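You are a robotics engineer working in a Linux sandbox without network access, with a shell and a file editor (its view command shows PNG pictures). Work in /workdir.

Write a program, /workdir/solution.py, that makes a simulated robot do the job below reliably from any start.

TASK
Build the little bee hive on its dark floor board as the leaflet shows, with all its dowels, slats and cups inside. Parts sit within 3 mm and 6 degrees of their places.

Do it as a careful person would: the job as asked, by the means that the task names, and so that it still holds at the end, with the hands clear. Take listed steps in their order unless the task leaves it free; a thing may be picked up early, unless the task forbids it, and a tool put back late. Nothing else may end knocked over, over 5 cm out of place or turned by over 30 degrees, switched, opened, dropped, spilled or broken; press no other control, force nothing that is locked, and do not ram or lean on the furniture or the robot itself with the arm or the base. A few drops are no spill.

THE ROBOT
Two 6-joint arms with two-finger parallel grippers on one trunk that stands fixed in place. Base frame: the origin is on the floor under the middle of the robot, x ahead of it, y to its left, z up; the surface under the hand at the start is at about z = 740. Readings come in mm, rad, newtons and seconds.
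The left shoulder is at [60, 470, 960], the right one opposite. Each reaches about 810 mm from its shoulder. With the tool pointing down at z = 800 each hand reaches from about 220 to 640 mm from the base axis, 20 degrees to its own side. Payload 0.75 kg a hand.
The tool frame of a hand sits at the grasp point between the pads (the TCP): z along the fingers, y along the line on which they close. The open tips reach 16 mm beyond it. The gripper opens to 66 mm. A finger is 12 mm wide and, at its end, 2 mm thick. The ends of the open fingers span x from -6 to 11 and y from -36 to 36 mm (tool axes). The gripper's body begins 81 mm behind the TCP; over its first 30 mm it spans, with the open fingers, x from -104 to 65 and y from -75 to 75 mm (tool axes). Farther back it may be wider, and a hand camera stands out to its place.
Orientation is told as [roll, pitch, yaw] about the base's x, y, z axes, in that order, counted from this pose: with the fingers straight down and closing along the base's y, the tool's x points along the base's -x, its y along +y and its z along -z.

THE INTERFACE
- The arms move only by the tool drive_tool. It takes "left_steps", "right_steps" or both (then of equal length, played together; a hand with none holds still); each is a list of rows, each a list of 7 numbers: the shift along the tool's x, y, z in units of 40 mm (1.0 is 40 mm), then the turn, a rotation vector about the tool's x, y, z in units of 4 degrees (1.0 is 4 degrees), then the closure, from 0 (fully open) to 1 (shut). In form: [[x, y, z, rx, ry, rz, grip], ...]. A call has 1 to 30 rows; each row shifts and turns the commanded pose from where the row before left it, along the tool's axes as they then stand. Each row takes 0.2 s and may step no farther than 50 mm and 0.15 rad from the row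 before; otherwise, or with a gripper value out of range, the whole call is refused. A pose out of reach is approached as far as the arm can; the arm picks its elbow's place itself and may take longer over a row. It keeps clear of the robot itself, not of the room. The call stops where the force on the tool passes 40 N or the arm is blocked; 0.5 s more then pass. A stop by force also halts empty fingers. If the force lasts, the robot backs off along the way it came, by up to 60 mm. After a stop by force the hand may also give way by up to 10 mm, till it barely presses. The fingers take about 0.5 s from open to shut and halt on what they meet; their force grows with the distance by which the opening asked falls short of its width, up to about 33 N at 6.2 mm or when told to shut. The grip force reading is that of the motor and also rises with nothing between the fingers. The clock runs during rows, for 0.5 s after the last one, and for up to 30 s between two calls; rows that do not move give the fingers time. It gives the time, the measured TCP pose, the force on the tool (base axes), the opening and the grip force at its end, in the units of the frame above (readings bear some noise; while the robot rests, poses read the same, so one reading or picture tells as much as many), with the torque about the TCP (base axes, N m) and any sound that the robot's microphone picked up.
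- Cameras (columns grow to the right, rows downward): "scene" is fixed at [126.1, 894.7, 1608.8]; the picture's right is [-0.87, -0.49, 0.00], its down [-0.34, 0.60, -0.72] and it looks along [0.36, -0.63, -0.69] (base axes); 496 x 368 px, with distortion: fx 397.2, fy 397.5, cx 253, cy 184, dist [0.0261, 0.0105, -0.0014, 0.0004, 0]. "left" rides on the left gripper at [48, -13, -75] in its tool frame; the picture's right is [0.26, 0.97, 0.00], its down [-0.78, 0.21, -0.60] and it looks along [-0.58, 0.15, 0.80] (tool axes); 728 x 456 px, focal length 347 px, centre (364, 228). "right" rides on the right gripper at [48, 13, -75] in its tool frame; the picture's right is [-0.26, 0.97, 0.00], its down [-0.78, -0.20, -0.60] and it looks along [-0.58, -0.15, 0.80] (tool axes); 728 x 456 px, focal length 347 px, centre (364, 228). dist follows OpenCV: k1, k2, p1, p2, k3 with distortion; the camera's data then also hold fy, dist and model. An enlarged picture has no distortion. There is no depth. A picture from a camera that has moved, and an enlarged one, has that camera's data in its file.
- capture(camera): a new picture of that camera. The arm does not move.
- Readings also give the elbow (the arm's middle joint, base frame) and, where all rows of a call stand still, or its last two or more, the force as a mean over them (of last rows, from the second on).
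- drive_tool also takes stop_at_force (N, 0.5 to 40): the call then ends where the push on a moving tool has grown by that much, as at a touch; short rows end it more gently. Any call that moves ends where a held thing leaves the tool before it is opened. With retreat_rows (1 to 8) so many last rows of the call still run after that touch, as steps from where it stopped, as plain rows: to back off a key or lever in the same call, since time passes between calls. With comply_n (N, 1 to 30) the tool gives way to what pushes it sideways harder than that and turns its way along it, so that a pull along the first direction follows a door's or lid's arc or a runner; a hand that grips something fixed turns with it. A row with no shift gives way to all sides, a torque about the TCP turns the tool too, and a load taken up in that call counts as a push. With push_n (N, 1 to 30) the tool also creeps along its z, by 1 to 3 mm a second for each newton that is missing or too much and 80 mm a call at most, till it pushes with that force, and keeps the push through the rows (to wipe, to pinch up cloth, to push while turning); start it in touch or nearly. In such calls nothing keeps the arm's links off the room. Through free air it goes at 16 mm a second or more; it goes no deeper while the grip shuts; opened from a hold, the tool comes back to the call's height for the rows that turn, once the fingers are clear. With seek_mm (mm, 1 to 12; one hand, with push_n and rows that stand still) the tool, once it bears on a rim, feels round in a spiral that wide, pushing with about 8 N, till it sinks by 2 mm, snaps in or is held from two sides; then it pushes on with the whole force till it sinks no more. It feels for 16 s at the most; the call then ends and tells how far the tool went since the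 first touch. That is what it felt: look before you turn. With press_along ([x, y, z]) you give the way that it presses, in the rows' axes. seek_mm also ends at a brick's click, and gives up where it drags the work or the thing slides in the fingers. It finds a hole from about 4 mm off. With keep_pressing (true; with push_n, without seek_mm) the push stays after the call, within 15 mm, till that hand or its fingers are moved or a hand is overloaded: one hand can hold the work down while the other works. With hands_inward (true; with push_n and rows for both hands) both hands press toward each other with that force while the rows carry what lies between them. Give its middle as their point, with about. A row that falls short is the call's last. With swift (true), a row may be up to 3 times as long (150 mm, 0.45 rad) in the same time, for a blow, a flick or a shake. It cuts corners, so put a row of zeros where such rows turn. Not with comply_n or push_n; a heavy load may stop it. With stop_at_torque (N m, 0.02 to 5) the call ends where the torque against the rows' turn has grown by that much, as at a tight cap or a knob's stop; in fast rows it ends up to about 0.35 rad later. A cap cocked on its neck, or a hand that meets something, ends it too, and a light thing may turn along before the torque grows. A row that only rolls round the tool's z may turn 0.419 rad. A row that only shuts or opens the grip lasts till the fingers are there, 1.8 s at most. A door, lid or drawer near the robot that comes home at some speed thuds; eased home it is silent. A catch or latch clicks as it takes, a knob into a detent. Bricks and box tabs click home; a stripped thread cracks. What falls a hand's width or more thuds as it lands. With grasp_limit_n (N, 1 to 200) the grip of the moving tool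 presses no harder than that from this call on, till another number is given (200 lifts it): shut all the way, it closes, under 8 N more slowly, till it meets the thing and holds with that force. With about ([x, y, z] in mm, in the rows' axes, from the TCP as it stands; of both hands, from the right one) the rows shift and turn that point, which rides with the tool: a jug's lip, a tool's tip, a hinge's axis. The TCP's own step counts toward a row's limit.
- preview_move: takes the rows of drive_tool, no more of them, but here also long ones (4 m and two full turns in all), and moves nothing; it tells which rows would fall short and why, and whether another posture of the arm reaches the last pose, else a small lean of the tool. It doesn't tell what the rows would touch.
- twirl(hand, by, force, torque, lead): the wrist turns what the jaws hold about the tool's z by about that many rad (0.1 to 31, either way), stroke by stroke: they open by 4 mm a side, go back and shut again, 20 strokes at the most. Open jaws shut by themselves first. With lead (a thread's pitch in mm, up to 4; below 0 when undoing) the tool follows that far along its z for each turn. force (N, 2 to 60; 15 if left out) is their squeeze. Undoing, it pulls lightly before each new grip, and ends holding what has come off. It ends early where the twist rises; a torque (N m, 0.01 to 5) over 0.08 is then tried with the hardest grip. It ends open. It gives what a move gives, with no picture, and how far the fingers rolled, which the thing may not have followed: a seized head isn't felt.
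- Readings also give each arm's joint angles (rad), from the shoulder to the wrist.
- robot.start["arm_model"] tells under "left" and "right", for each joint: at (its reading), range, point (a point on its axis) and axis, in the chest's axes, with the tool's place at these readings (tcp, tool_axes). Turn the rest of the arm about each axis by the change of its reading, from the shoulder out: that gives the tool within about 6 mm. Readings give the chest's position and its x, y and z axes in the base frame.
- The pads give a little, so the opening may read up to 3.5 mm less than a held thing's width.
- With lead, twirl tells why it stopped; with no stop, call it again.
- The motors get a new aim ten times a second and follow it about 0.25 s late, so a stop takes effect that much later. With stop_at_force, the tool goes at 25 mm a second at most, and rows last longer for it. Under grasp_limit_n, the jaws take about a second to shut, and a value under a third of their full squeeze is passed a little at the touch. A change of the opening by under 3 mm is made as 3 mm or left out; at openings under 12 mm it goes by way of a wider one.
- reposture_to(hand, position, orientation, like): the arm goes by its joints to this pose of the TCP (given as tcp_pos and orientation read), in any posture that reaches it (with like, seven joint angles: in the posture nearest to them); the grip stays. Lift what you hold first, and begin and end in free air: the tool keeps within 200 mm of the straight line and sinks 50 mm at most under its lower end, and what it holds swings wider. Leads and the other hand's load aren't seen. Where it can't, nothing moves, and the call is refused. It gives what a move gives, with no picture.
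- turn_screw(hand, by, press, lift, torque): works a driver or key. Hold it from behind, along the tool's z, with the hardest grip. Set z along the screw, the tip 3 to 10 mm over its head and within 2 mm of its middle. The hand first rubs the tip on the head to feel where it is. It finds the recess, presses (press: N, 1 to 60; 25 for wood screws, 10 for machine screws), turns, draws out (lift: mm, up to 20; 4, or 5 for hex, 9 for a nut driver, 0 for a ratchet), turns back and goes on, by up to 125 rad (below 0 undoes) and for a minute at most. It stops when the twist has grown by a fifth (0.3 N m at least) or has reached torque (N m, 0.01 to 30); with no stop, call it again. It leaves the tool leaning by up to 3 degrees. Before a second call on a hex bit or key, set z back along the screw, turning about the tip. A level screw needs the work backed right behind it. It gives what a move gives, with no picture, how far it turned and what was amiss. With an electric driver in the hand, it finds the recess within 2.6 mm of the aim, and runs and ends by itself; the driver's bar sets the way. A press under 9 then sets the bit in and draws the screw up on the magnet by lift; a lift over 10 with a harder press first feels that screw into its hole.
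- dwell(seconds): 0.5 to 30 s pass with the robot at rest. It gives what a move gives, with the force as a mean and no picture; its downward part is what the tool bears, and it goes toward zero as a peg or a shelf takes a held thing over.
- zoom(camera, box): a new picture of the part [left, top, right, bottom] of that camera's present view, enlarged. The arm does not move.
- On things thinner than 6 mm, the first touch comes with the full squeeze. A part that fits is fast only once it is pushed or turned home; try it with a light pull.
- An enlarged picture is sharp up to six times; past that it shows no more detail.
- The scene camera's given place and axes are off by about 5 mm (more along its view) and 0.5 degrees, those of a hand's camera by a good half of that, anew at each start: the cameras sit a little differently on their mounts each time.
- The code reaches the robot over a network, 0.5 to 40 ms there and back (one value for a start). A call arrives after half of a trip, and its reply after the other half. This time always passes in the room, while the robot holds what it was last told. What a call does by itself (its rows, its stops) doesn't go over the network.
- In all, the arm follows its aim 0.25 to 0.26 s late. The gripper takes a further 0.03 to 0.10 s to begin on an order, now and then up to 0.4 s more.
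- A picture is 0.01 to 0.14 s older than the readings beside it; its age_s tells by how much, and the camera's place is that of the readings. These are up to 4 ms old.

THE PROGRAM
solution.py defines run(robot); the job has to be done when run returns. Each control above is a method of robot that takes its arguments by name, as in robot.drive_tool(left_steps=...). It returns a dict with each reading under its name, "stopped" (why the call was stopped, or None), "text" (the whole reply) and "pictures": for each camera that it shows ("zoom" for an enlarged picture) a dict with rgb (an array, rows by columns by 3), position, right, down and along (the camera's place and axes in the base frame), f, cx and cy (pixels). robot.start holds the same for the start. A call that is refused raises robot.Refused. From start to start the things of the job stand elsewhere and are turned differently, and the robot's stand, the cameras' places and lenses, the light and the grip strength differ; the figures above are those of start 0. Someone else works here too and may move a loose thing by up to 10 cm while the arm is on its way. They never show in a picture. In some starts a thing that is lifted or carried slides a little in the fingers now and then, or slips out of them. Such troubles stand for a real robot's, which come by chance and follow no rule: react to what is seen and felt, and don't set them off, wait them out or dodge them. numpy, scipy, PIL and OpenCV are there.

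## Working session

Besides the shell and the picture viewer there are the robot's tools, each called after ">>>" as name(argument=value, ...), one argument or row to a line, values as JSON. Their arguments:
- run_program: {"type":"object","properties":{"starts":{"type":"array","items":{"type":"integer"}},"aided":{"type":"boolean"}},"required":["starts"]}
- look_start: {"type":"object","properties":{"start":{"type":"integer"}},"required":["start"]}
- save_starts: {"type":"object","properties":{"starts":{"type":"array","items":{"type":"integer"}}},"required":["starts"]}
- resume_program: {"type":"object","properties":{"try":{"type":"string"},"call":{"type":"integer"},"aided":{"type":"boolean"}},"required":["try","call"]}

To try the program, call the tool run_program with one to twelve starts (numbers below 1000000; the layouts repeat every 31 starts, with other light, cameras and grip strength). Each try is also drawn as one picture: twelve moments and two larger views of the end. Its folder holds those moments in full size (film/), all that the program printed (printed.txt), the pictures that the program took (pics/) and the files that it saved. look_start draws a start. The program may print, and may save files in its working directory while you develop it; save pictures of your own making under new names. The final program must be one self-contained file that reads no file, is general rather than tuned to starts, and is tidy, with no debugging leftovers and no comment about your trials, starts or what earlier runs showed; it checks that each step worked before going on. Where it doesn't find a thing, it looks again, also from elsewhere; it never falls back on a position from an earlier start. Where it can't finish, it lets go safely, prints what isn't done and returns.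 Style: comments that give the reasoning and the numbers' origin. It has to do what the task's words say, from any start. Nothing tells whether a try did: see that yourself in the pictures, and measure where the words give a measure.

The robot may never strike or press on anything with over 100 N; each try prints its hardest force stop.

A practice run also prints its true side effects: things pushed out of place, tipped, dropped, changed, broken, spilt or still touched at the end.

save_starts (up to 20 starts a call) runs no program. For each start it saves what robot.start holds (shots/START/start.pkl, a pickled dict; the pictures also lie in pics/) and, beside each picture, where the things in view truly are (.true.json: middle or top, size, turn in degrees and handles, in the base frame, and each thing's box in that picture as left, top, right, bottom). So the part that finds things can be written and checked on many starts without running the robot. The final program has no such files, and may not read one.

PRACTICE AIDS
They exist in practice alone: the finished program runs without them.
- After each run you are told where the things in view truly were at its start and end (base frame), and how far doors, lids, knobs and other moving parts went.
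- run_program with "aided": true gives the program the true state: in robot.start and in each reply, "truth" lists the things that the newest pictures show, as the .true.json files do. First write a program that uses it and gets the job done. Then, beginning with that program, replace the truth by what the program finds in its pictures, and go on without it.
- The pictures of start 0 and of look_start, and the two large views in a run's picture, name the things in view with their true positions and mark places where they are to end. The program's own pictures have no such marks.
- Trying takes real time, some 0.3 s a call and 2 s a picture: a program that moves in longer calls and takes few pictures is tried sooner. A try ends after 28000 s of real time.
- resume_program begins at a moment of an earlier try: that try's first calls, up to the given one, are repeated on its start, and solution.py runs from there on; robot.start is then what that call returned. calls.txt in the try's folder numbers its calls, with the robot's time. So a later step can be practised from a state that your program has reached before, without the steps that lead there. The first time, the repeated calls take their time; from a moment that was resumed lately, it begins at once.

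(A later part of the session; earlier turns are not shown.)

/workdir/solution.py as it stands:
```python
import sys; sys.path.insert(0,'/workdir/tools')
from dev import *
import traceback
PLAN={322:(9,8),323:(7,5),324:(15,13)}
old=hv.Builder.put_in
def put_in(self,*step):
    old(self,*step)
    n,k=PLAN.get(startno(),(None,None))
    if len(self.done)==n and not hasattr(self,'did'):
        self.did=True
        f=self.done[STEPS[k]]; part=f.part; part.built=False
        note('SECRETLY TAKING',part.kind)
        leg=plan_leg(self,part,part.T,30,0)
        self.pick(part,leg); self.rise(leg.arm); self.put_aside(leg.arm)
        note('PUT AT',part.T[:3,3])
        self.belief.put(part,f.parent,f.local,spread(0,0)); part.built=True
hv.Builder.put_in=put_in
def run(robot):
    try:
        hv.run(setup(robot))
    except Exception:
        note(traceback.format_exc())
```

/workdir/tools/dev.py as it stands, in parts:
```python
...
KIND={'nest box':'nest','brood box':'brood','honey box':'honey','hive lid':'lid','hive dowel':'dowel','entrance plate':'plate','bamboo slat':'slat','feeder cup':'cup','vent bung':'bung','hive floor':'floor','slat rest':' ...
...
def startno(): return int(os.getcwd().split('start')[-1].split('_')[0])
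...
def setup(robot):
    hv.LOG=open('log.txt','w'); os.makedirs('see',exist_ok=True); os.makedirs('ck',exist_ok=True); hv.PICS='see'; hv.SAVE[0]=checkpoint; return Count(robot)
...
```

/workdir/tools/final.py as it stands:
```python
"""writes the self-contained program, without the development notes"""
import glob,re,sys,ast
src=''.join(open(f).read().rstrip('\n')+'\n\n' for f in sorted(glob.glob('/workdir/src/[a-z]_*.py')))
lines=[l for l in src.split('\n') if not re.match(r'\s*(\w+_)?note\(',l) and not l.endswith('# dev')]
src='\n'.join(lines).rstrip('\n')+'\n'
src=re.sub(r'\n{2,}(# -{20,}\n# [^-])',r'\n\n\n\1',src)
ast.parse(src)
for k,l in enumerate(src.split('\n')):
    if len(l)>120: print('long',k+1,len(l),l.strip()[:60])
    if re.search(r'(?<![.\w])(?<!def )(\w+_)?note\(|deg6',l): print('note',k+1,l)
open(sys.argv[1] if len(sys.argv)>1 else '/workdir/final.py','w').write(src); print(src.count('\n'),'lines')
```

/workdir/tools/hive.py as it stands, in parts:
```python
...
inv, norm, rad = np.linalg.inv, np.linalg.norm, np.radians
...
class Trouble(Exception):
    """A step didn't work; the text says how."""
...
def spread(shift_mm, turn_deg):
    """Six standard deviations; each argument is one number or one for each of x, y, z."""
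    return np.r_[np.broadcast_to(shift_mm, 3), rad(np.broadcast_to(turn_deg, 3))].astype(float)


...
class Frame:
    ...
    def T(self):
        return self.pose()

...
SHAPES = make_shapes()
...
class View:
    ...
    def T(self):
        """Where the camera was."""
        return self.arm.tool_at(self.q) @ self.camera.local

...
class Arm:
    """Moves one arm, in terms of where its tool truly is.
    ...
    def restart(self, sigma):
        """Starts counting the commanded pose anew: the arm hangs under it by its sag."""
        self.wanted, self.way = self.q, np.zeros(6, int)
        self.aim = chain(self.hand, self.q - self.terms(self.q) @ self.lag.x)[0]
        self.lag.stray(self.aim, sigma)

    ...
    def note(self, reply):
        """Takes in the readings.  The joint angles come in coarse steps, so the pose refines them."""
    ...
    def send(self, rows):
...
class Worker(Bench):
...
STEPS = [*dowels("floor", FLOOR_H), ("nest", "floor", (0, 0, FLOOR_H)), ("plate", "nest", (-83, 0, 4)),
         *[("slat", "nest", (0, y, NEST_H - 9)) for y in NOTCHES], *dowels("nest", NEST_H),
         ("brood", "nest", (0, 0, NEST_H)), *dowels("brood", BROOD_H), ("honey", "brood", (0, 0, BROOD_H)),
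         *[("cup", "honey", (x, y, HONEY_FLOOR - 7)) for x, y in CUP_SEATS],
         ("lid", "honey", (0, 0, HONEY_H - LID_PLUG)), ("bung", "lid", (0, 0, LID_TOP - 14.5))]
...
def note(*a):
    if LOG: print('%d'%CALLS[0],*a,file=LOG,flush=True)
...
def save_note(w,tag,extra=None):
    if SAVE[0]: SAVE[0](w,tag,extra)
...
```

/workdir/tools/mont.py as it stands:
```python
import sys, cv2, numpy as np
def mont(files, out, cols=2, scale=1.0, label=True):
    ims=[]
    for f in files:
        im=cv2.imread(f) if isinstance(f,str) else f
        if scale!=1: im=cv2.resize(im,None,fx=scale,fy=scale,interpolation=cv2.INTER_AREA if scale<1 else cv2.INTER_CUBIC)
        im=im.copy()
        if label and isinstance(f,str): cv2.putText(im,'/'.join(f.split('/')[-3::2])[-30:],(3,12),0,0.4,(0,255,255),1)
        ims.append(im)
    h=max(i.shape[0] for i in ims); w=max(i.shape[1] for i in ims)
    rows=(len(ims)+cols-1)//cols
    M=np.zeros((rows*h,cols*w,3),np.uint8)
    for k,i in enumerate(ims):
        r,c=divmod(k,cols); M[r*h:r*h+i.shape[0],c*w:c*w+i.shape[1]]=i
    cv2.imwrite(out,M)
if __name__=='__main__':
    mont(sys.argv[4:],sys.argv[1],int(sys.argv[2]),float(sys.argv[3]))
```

```bash
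cd /workdir && cat > tools/slip_dev.py <<'EOF'
"""practice of the recovery: parts are let fall in mid carry"""
import sys; sys.path.insert(0,'/workdir/tools')
from dev import *
import traceback
rng=np.random.default_rng(startno())
BIG=[k for k,s in enumerate(STEPS) if SHAPES[s[0]].big]; SMALL=[k for k in range(len(STEPS)) if k not in BIG]
DROPS=set(rng.choice(BIG,2,replace=False))|set(rng.choice(SMALL,1))
armed=[None]
pick=hv.Worker.pick; send=hv.Arm.send
def new_pick(self,part,leg):
    pick(self,part,leg)
    if len(self.done) in DROPS and not part.toppled: DROPS.remove(len(self.done)); armed[0]=self
def new_send(arm,rows):
    if armed[0] is None or not arm.held: return send(arm,rows)
    w,armed[0]=armed[0],None
    k=int(rng.integers(2,max(3,min(len(rows)-1,17)))); wide=float(max(0,1-(arm.how.width+16)/66))
    rows=rows[:k]+[r[:6]+[wide] for r in rows[k:k+2]]
    arm.robot.drive_tool(**{arm.hand+'_steps':rows})
    arm.note(arm.robot.drive_tool(**{arm.hand+'_steps':[[0]*6+[1.0]]})); arm.restart(spread(6,0.7))
    r=arm.robot.capture(camera='scene')
    note('DROPPED',arm.held.kind,'row',k,arm.held.T[:3,3],'gap',arm.gap,[(t['centre'],t['yaw'],t['tilt']) for t in r.get('truth') or [] if KIND.get(t['name'])==arm.held.kind and norm(np.array(t['centre'][:2])-arm.held.T[:2,3])<200])
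    hv.save_note(w,'dropped')
    raise Trouble('let fall')
hv.Worker.pick=new_pick; hv.Arm.send=new_send
def run(robot):
    try:
        hv.run(setup(robot))
    except Exception:
        note(traceback.format_exc())
EOF
python3 tools/final.py; cp tools/slip_dev.py solution.py; grep -n "truth" tools/hive.py | head
```

```text
2370 lines
```

>>> run_program(
  starts=[334,335,336,337,338,339,340,341,342,343,344,345],
  aided=true,
)

```text
start 334: the program ran to its end; ended at 1473 s after 893 calls; force stops 0; side effects: none; picture: runs/047_start334/film.png
truly, at the start (base frame, mm): nest box middle [564.0, 405.0, 770.0], turned -82.0 degrees; brood box middle [492.0, 672.0, 765.0], turned 3.0 degrees; honey box middle [630.0, -51.0, 762.0], turned -76.0 degrees; hive lid middle [521.0, -255.0, 759.0], turned 93.0 degrees; hive dowel middle [324.0, 118.0, 755.0], turned -67.0 degrees; hive dowel middle [297.0, 199.0, 755.0], turned -161.0 degrees; hive dowel middle [273.0, 428.0, 755.0], turned 16.0 degrees; hive dowel middle [530.0, 526.0, 755.0], turned -168.0 degrees; hive dowel middle [278.0, 237.0, 755.0], turned 26.0 degrees; hive dowel middle [321.0, 571.0, 755.0], turned -121.0 degrees; entrance plate middle [279.0, 351.0, 765.0], turned -1.0 degrees; bamboo slat middle [412.0, 24.0, 756.0], turned -83.0 degrees; bamboo slat middle [417.0, -17.0, 756.0], turned -83.0 degrees; bamboo slat middle [422.0, -58.0, 756.0], turned -83.0 degrees; feeder cup middle [399.0, -176.0, 753.0], turned -133.0 degrees; feeder cup middle [322.0, -294.0, 753.0], turned -112.0 degrees
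truly, at the end (base frame, mm): nest box middle [494.0, 170.0, 800.0], turned -90.0 degrees; brood box middle [500.0, 171.0, 855.0], turned -90.0 degrees; honey box middle [499.0, 170.0, 902.0], turned -90.0 degrees; hive lid middle [499.0, 170.0, 939.0], turned -90.0 degrees; entrance plate middle [408.0, 171.0, 799.0], turned -90.0 degrees; vent bung middle [500.0, 170.0, 941.0], turned 91.0 degrees
The hive is built.

start 335: the program ran to its end; ended at 1239 s after 811 calls; force stops 0; side effects: none; picture: runs/047_start335/film.png
truly, at the start (base frame, mm): nest box middle [562.0, 250.0, 770.0], turned -85.0 degrees; brood box middle [498.0, 512.0, 765.0], turned -132.0 degrees; honey box middle [566.0, -189.0, 762.0], turned -90.0 degrees; hive lid middle [598.0, -440.0, 759.0], turned -127.0 degrees; hive dowel middle [447.0, 262.0, 755.0], turned -51.0 degrees; hive dowel middle [278.0, 132.0, 755.0], turned 88.0 degrees; hive dowel middle [358.0, 406.0, 755.0], turned -91.0 degrees; hive dowel middle [344.0, 493.0, 755.0], turned 10.0 degrees; hive dowel middle [334.0, 22.0, 755.0], turned 62.0 degrees; entrance plate middle [342.0, 75.0, 765.0], turned -30.0 degrees; bamboo slat middle [390.0, -155.0, 756.0], turned -87.0 degrees; bamboo slat middle [393.0, -196.0, 756.0], turned -87.0 degrees; bamboo slat middle [395.0, -237.0, 756.0], turned -87.0 degrees; feeder cup middle [422.0, -332.0, 753.0], turned -150.0 degrees; feeder cup middle [374.0, -420.0, 753.0], turned 75.0 degrees; vent bung middle [286.0, 298.0, 754.0], turned 64.0 degrees
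truly, at the end (base frame, mm): nest box middle [495.0, 19.0, 800.0], turned -91.0 degrees; brood box middle [499.0, 20.0, 855.0], turned -90.0 degrees; honey box middle [499.0, 20.0, 902.0], turned -90.0 degrees; hive lid middle [499.0, 19.0, 939.0], turned -90.0 degrees; entrance plate middle [409.0, 20.0, 799.0], turned -91.0 degrees; vent bung middle [499.0, 19.0, 941.0], turned 135.0 degrees
The hive is built.

start 336: the program ran to its end; ended at 467 s after 316 calls; force stops 0; side effects: none; picture: runs/047_start336/film.png
truly, at the start (base frame, mm): nest box middle [557.0, 354.0, 770.0], turned -107.0 degrees; brood box middle [540.0, 589.0, 765.0], turned -29.0 degrees; honey box middle [559.0, -98.0, 762.0], turned 16.0 degrees; hive lid middle [605.0, -348.0, 759.0], turned -100.0 degrees; hive dowel middle [308.0, 48.0, 755.0], turned -47.0 degrees; hive dowel middle [366.0, 215.0, 755.0], turned -120.0 degrees; hive dowel middle [299.0, 176.0, 755.0], turned 70.0 degrees; hive dowel middle [308.0, 90.0, 755.0], turned -168.0 degrees; hive dowel middle [367.0, 173.0, 755.0], turned 3.0 degrees; entrance plate middle [387.0, 479.0, 765.0], turned -74.0 degrees; bamboo slat middle [334.0, -75.0, 756.0], turned -88.0 degrees; bamboo slat middle [335.0, -117.0, 756.0], turned -88.0 degrees; bamboo slat middle [337.0, -158.0, 756.0], turned -88.0 degrees; feeder cup middle [370.0, -353.0, 753.0], turned 5.0 degrees; feeder cup middle [398.0, -294.0, 753.0], turned 153.0 degrees; vent bung middle [319.0, 510.0, 754.0], turned 44.0 degrees
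truly, at the end (base frame, mm): nest box middle [494.0, 121.0, 800.0], turned -90.0 degrees; brood box middle [540.0, 589.0, 765.0], turned -29.0 degrees; honey box middle [559.0, -98.0, 762.0], turned 16.0 degrees; hive lid middle [605.0, -348.0, 759.0], turned -100.0 degrees; hive dowel middle [308.0, 48.0, 755.0], turned -47.0 degrees; hive dowel middle [299.0, 176.0, 755.0], turned 70.0 degrees; hive dowel middle [403.0, 622.0, 755.0], turned -111.0 degrees; hive dowel middle [308.0, 90.0, 755.0], turned -168.0 degrees; entrance plate middle [408.0, 121.0, 799.0], turned -90.0 degrees; bamboo slat middle [499.0, 157.0, 825.0], turned -90.0 degrees; bamboo slat middle [336.0, -120.0, 756.0], turned -85.0 degrees; bamboo slat middle [363.0, -133.0, 756.0], turned -85.0 degrees; feeder cup middle [370.0, -353.0, 753.0], turned 5.0 degrees; feeder cup middle [398.0, -294.0, 753.0], turned 153.0 degrees; vent bung middle [319.0, 510.0, 754.0], turned 44.0 degrees
Stopped, as no hand can bring the slat to its place.  Not done: slat on the nest, slat on the nest, dowel on the nest, dowel on the nest, brood on the nest, dowel on the brood, dowel on the brood, honey on the brood, cup on the honey, cup on the honey, lid on the honey, bung on the lid, squaring up the stack.

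start 337: the program ran to its end; ended at 1636 s after 1004 calls; force stops 0; side effects: none; picture: runs/047_start337/film.png
truly, at the start (base frame, mm): nest box middle [668.0, 334.0, 770.0], turned -93.0 degrees; brood box middle [529.0, 597.0, 765.0], turned -34.0 degrees; honey box middle [644.0, -136.0, 762.0], turned -82.0 degrees; hive lid middle [710.0, -352.0, 759.0], turned -171.0 degrees; hive dowel middle [414.0, 198.0, 755.0], turned -99.0 degrees; hive dowel middle [375.0, 435.0, 755.0], turned 32.0 degrees; hive dowel middle [539.0, 338.0, 755.0], turned -76.0 degrees; hive dowel middle [420.0, 19.0, 755.0], turned -129.0 degrees; hive dowel middle [542.0, 287.0, 755.0], turned -161.0 degrees; entrance plate middle [428.0, 129.0, 765.0], turned -7.0 degrees; bamboo slat middle [447.0, -49.0, 756.0], turned -101.0 degrees; bamboo slat middle [439.0, -89.0, 756.0], turned -101.0 degrees; bamboo slat middle [431.0, -130.0, 756.0], turned -101.0 degrees; feeder cup middle [430.0, -328.0, 753.0], turned -151.0 degrees; feeder cup middle [541.0, -289.0, 753.0], turned -58.0 degrees; vent bung middle [728.0, 535.0, 754.0], turned -13.0 degrees
truly, at the end (base frame, mm): nest box middle [592.0, 121.0, 800.0], turned -91.0 degrees; brood box middle [597.0, 121.0, 855.0], turned -91.0 degrees; honey box middle [596.0, 121.0, 902.0], turned -91.0 degrees; hive lid middle [597.0, 120.0, 939.0], turned 89.0 degrees; entrance plate middle [507.0, 123.0, 799.0], turned -91.0 degrees; vent bung middle [597.0, 119.0, 941.0], turned -11.0 degrees
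The hive is built.

start 338: the program ran to its end; ended at 1384 s after 887 calls; force stops 0; side effects: none; picture: runs/047_start338/film.png
truly, at the start (base frame, mm): nest box middle [623.0, 234.0, 770.0], turned -76.0 degrees; brood box middle [564.0, 501.0, 765.0], turned -146.0 degrees; honey box middle [660.0, -195.0, 762.0], turned -106.0 degrees; hive lid middle [616.0, -419.0, 759.0], turned 112.0 degrees; hive dowel middle [383.0, 84.0, 755.0], turned -167.0 degrees; hive dowel middle [483.0, 359.0, 755.0], turned -148.0 degrees; hive dowel middle [367.0, 413.0, 755.0], turned 173.0 degrees; hive dowel middle [352.0, 245.0, 755.0], turned -74.0 degrees; hive dowel middle [341.0, 44.0, 755.0], turned 11.0 degrees; hive dowel middle [410.0, 375.0, 755.0], turned -165.0 degrees; entrance plate middle [384.0, 474.0, 765.0], turned 175.0 degrees; bamboo slat middle [405.0, -129.0, 756.0], turned -90.0 degrees; bamboo slat middle [405.0, -170.0, 756.0], turned -90.0 degrees; bamboo slat middle [405.0, -212.0, 756.0], turned -90.0 degrees; feeder cup middle [359.0, -12.0, 753.0], turned -76.0 degrees; feeder cup middle [385.0, -296.0, 753.0], turned -3.0 degrees
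truly, at the end (base frame, mm): nest box middle [544.0, 19.0, 800.0], turned -90.0 degrees; brood box middle [548.0, 20.0, 855.0], turned -90.0 degrees; honey box middle [548.0, 19.0, 902.0], turned -90.0 degrees; hive lid middle [548.0, 18.0, 939.0], turned 90.0 degrees; entrance plate middle [457.0, 20.0, 799.0], turned -90.0 degrees; vent bung middle [549.0, 18.0, 941.0], turned 67.0 degrees
The hive is built.

start 339: the program ran to its end; ended at 1269 s after 829 calls; force stops 0; side effects: none; picture: runs/047_start339/film.png
truly, at the start (base frame, mm): nest box middle [549.0, 259.0, 770.0], turned -64.0 degrees; brood box middle [524.0, 520.0, 765.0], turned -110.0 degrees; honey box middle [612.0, -225.0, 762.0], turned -69.0 degrees; hive lid middle [618.0, -456.0, 759.0], turned 17.0 degrees; hive dowel middle [273.0, 146.0, 755.0], turned -16.0 degrees; hive dowel middle [349.0, 358.0, 755.0], turned -24.0 degrees; hive dowel middle [284.0, 292.0, 755.0], turned -100.0 degrees; hive dowel middle [272.0, 77.0, 755.0], turned -157.0 degrees; hive dowel middle [389.0, 493.0, 755.0], turned -11.0 degrees; hive dowel middle [326.0, 407.0, 755.0], turned -73.0 degrees; entrance plate middle [323.0, -60.0, 765.0], turned -44.0 degrees; bamboo slat middle [380.0, -117.0, 756.0], turned -91.0 degrees; bamboo slat middle [379.0, -158.0, 756.0], turned -91.0 degrees; bamboo slat middle [378.0, -200.0, 756.0], turned -91.0 degrees; feeder cup middle [373.0, -268.0, 753.0], turned 137.0 degrees; feeder cup middle [293.0, -351.0, 753.0], turned -55.0 degrees
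truly, at the end (base frame, mm): nest box middle [494.0, 19.0, 800.0], turned -90.0 degrees; brood box middle [498.0, 19.0, 855.0], turned -90.0 degrees; honey box middle [499.0, 20.0, 902.0], turned -90.0 degrees; hive lid middle [499.0, 20.0, 939.0], turned 90.0 degrees; entrance plate middle [408.0, 19.0, 799.0], turned -90.0 degrees; vent bung middle [499.0, 19.0, 941.0], turned -74.0 degrees
The hive is built.

start 340: the program ran to its end; ended at 1659 s after 1014 calls; force stops 0; side effects: none; picture: runs/047_start340/film.png
truly, at the start (base frame, mm): nest box middle [558.0, 327.0, 770.0], turned -99.0 degrees; brood box middle [486.0, 601.0, 765.0], turned -154.0 degrees; honey box middle [565.0, -92.0, 762.0], turned -83.0 degrees; hive lid middle [576.0, -368.0, 759.0], turned 52.0 degrees; hive dowel middle [348.0, 455.0, 755.0], turned -134.0 degrees; hive dowel middle [350.0, 109.0, 755.0], turned -34.0 degrees; hive dowel middle [302.0, 414.0, 755.0], turned -151.0 degrees; hive dowel middle [262.0, 350.0, 755.0], turned 13.0 degrees; hive dowel middle [333.0, 157.0, 755.0], turned -151.0 degrees; hive dowel middle [285.0, 314.0, 755.0], turned 141.0 degrees; entrance plate middle [298.0, 199.0, 765.0], turned 9.0 degrees; bamboo slat middle [338.0, -66.0, 756.0], turned -74.0 degrees; bamboo slat middle [349.0, -106.0, 756.0], turned -74.0 degrees; bamboo slat middle [360.0, -146.0, 756.0], turned -74.0 degrees; feeder cup middle [304.0, 35.0, 753.0], turned -57.0 degrees; feeder cup middle [358.0, -317.0, 753.0], turned 159.0 degrees
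truly, at the end (base frame, mm): nest box middle [495.0, 121.0, 800.0], turned -90.0 degrees; brood box middle [499.0, 121.0, 855.0], turned -90.0 degrees; honey box middle [499.0, 120.0, 902.0], turned -90.0 degrees; hive lid middle [500.0, 119.0, 939.0], turned 90.0 degrees; entrance plate middle [408.0, 121.0, 799.0], turned -90.0 degrees; vent bung middle [500.0, 119.0, 941.0], turned 94.0 degrees
The hive is built.

start 341: the program ran to its end; ended at 756 s after 506 calls; force stops 0; side effects: none; picture: runs/047_start341/film.png
truly, at the start (base frame, mm): nest box middle [560.0, 358.0, 770.0], turned -83.0 degrees; brood box middle [562.0, 583.0, 765.0], turned 46.0 degrees; honey box middle [553.0, -85.0, 762.0], turned -94.0 degrees; hive lid middle [664.0, -291.0, 759.0], turned 109.0 degrees; hive dowel middle [295.0, 409.0, 755.0], turned 66.0 degrees; hive dowel middle [354.0, 120.0, 755.0], turned -124.0 degrees; hive dowel middle [282.0, 331.0, 755.0], turned 144.0 degrees; hive dowel middle [328.0, 192.0, 755.0], turned 146.0 degrees; hive dowel middle [673.0, 140.0, 755.0], turned 144.0 degrees; hive dowel middle [423.0, 298.0, 755.0], turned -6.0 degrees; entrance plate middle [350.0, 462.0, 765.0], turned 173.0 degrees; bamboo slat middle [368.0, -52.0, 756.0], turned -93.0 degrees; bamboo slat middle [366.0, -93.0, 756.0], turned -93.0 degrees; bamboo slat middle [364.0, -134.0, 756.0], turned -93.0 degrees; feeder cup middle [438.0, -220.0, 753.0], turned -124.0 degrees; feeder cup middle [343.0, -224.0, 753.0], turned 143.0 degrees
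truly, at the end (base frame, mm): nest box middle [495.0, 121.0, 800.0], turned -90.0 degrees; brood box middle [500.0, 119.0, 855.0], turned -90.0 degrees; honey box middle [553.0, -85.0, 762.0], turned -94.0 degrees; hive lid middle [664.0, -291.0, 759.0], turned 109.0 degrees; hive dowel middle [455.0, 50.0, 881.0], turned 138.0 degrees; hive dowel middle [516.0, 230.0, 745.0], turned -90.0 degrees; entrance plate middle [408.0, 121.0, 799.0], turned -90.0 degrees; bamboo slat middle [499.0, 157.0, 825.0], turned -90.0 degrees; bamboo slat middle [499.0, 121.0, 825.0], turned -90.0 degrees; bamboo slat middle [499.0, 85.0, 825.0], turned -90.0 degrees; feeder cup middle [438.0, -220.0, 753.0], turned -124.0 degrees; feeder cup middle [343.0, -224.0, 753.0], turned 143.0 degrees; vent bung middle [414.0, 529.0, 754.0], turned 51.0 degrees
Stopped, as no hand can bring the dowel to its place.  Not done: dowel on the brood, honey on the brood, cup on the honey, cup on the honey, lid on the honey, bung on the lid, squaring up the stack.

start 342: the program ran to its end; ended at 1566 s after 955 calls; force stops 0; side effects: none; picture: runs/047_start342/film.png
truly, at the start (base frame, mm): nest box middle [526.0, 340.0, 770.0], turned -5.0 degrees; brood box middle [468.0, 590.0, 765.0], turned 87.0 degrees; honey box middle [600.0, -99.0, 762.0], turned -87.0 degrees; hive lid middle [648.0, -305.0, 759.0], turned -77.0 degrees; hive dowel middle [361.0, 204.0, 755.0], turned -99.0 degrees; hive dowel middle [532.0, 473.0, 755.0], turned -110.0 degrees; hive dowel middle [294.0, 185.0, 755.0], turned -33.0 degrees; hive dowel middle [345.0, 501.0, 755.0], turned -19.0 degrees; hive dowel middle [345.0, 441.0, 755.0], turned 40.0 degrees; hive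 dowel middle [290.0, 97.0, 755.0], turned 30.0 degrees; entrance plate middle [281.0, 359.0, 765.0], turned 62.0 degrees; bamboo slat middle [386.0, -58.0, 756.0], turned -97.0 degrees; bamboo slat middle [381.0, -99.0, 756.0], turned -97.0 degrees; bamboo slat middle [376.0, -140.0, 756.0], turned -97.0 degrees; feeder cup middle [439.0, -286.0, 753.0], turned 139.0 degrees; feeder cup middle [272.0, -158.0, 753.0], turned -18.0 degrees
truly, at the end (base frame, mm): nest box middle [494.0, 119.0, 800.0], turned -90.0 degrees; brood box middle [500.0, 121.0, 855.0], turned -90.0 degrees; honey box middle [499.0, 121.0, 902.0], turned -90.0 degrees; hive lid middle [500.0, 120.0, 939.0], turned 91.0 degrees; entrance plate middle [408.0, 120.0, 799.0], turned -90.0 degrees; vent bung middle [501.0, 120.0, 941.0], turned 177.0 degrees
The hive is built.

start 343: the program ran to its end; ended at 1539 s after 951 calls; force stops 0; side effects: none; picture: runs/047_start343/film.png
truly, at the start (base frame, mm): nest box middle [562.0, 387.0, 770.0], turned -5.0 degrees; brood box middle [520.0, 643.0, 765.0], turned 94.0 degrees; honey box middle [582.0, -92.0, 762.0], turned -102.0 degrees; hive lid middle [625.0, -333.0, 759.0], turned -80.0 degrees; hive dowel middle [367.0, 570.0, 755.0], turned -20.0 degrees; hive dowel middle [300.0, 358.0, 755.0], turned 68.0 degrees; hive dowel middle [311.0, 469.0, 755.0], turned 119.0 degrees; hive dowel middle [365.0, 38.0, 755.0], turned 133.0 degrees; hive dowel middle [310.0, 135.0, 755.0], turned 134.0 degrees; hive dowel middle [379.0, 495.0, 755.0], turned 150.0 degrees; entrance plate middle [286.0, 255.0, 765.0], turned -141.0 degrees; bamboo slat middle [347.0, -70.0, 756.0], turned -71.0 degrees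; bamboo slat middle [361.0, -109.0, 756.0], turned -71.0 degrees; bamboo slat middle [375.0, -148.0, 756.0], turned -71.0 degrees; feeder cup middle [335.0, -260.0, 753.0], turned -74.0 degrees; feeder cup middle [395.0, -256.0, 753.0], turned 86.0 degrees
truly, at the end (base frame, mm): nest box middle [494.0, 121.0, 800.0], turned -90.0 degrees; brood box middle [498.0, 121.0, 855.0], turned -90.0 degrees; honey box middle [499.0, 121.0, 902.0], turned -91.0 degrees; hive lid middle [499.0, 121.0, 939.0], turned 89.0 degrees; entrance plate middle [408.0, 122.0, 799.0], turned -91.0 degrees; vent bung middle [499.0, 121.0, 941.0], turned 130.0 degrees
The hive is built.

start 344: the program ran to its end; ended at 1132 s after 813 calls; force stops 0; side effects: none; picture: runs/047_start344/film.png
truly, at the start (base frame, mm): nest box middle [611.0, 231.0, 770.0], turned -5.0 degrees; brood box middle [569.0, 453.0, 765.0], turned 158.0 degrees; honey box middle [582.0, -189.0, 762.0], turned -94.0 degrees; hive lid middle [626.0, -421.0, 759.0], turned -67.0 degrees; hive dowel middle [327.0, 342.0, 755.0], turned -167.0 degrees; hive dowel middle [357.0, 340.0, 755.0], turned 132.0 degrees; hive dowel middle [413.0, 98.0, 755.0], turned 21.0 degrees; hive dowel middle [425.0, 424.0, 755.0], turned 41.0 degrees; hive dowel middle [336.0, 261.0, 755.0], turned 129.0 degrees; hive dowel middle [311.0, -75.0, 755.0], turned 179.0 degrees; entrance plate middle [410.0, 353.0, 765.0], turned 0.0 degrees; bamboo slat middle [408.0, -149.0, 756.0], turned -105.0 degrees; bamboo slat middle [397.0, -188.0, 756.0], turned -105.0 degrees; bamboo slat middle [386.0, -228.0, 756.0], turned -105.0 degrees; feeder cup middle [461.0, -415.0, 753.0], turned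 97.0 degrees; feeder cup middle [465.0, -319.0, 753.0], turned 55.0 degrees
truly, at the end (base frame, mm): nest box middle [541.0, 20.0, 800.0], turned -91.0 degrees; brood box middle [569.0, 453.0, 765.0], turned 158.0 degrees; honey box middle [582.0, -189.0, 762.0], turned -94.0 degrees; hive lid middle [626.0, -421.0, 759.0], turned -67.0 degrees; hive dowel middle [357.0, 340.0, 755.0], turned 132.0 degrees; hive dowel middle [425.0, 424.0, 755.0], turned 41.0 degrees; hive dowel middle [336.0, 261.0, 755.0], turned 129.0 degrees; entrance plate middle [455.0, 21.0, 799.0], turned -91.0 degrees; bamboo slat middle [552.0, 53.0, 803.0], turned -91.0 degrees; bamboo slat middle [552.0, 66.0, 806.0], turned 93.0 degrees; bamboo slat middle [537.0, -34.0, 807.0], turned -91.0 degrees; feeder cup middle [461.0, -415.0, 753.0], turned 97.0 degrees; feeder cup middle [465.0, -319.0, 753.0], turned 55.0 degrees; vent bung middle [348.0, 436.0, 754.0], turned 59.0 degrees
Stopped, as the fingers missed the slat.  Not done: slat on the nest, slat on the nest, slat on the nest, dowel on the nest, brood on the nest, dowel on the brood, dowel on the brood, honey on the brood, cup on the honey, cup on the honey, lid on the honey, bung on the lid, squaring up the stack.

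start 345: the program ran to its end; ended at 1009 s after 723 calls; force stops 0; side effects: none; picture: runs/047_start345/film.png
truly, at the start (base frame, mm): nest box middle [618.0, 181.0, 770.0], turned -85.0 degrees; brood box middle [561.0, 429.0, 765.0], turned 142.0 degrees; honey box middle [741.0, -234.0, 762.0], turned 6.0 degrees; hive lid middle [642.0, -491.0, 759.0], turned 154.0 degrees; hive dowel middle [356.0, 24.0, 755.0], turned 127.0 degrees; hive dowel middle [330.0, 270.0, 755.0], turned -101.0 degrees; hive dowel middle [361.0, 340.0, 755.0], turned -43.0 degrees; hive dowel middle [303.0, -25.0, 755.0], turned 118.0 degrees; hive dowel middle [504.0, 263.0, 755.0], turned 34.0 degrees; hive dowel middle [319.0, 441.0, 755.0], turned 2.0 degrees; entrance plate middle [370.0, -113.0, 765.0], turned 55.0 degrees; bamboo slat middle [419.0, -202.0, 756.0], turned -58.0 degrees; bamboo slat middle [441.0, -237.0, 756.0], turned -58.0 degrees; bamboo slat middle [463.0, -273.0, 756.0], turned -58.0 degrees; feeder cup middle [485.0, -353.0, 753.0], turned 126.0 degrees; feeder cup middle [306.0, -273.0, 753.0], turned -107.0 degrees
truly, at the end (base frame, mm): nest box middle [542.0, -32.0, 800.0], turned -90.0 degrees; brood box middle [561.0, 429.0, 765.0], turned 142.0 degrees; honey box middle [741.0, -234.0, 762.0], turned 6.0 degrees; hive lid middle [642.0, -491.0, 759.0], turned 154.0 degrees; hive dowel middle [356.0, 24.0, 755.0], turned 127.0 degrees; hive dowel middle [330.0, 270.0, 755.0], turned -101.0 degrees; hive dowel middle [361.0, 340.0, 755.0], turned -43.0 degrees; hive dowel middle [504.0, 263.0, 755.0], turned 34.0 degrees; entrance plate middle [456.0, -33.0, 799.0], turned -90.0 degrees; bamboo slat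 middle [546.0, 4.0, 825.0], turned -90.0 degrees; bamboo slat middle [466.0, -203.0, 757.0], turned 29.0 degrees; bamboo slat middle [546.0, -33.0, 825.0], turned 90.0 degrees; feeder cup middle [485.0, -353.0, 753.0], turned 126.0 degrees; feeder cup middle [306.0, -273.0, 753.0], turned -107.0 degrees; vent bung middle [393.0, 297.0, 754.0], turned -120.0 degrees
Stopped, as something isn't where it was.  Not done: slat on the nest, dowel on the nest, dowel on the nest, brood on the nest, dowel on the brood, dowel on the brood, honey on the brood, cup on the honey, cup on the honey, lid on the honey, bung on the lid, squaring up the stack.
```

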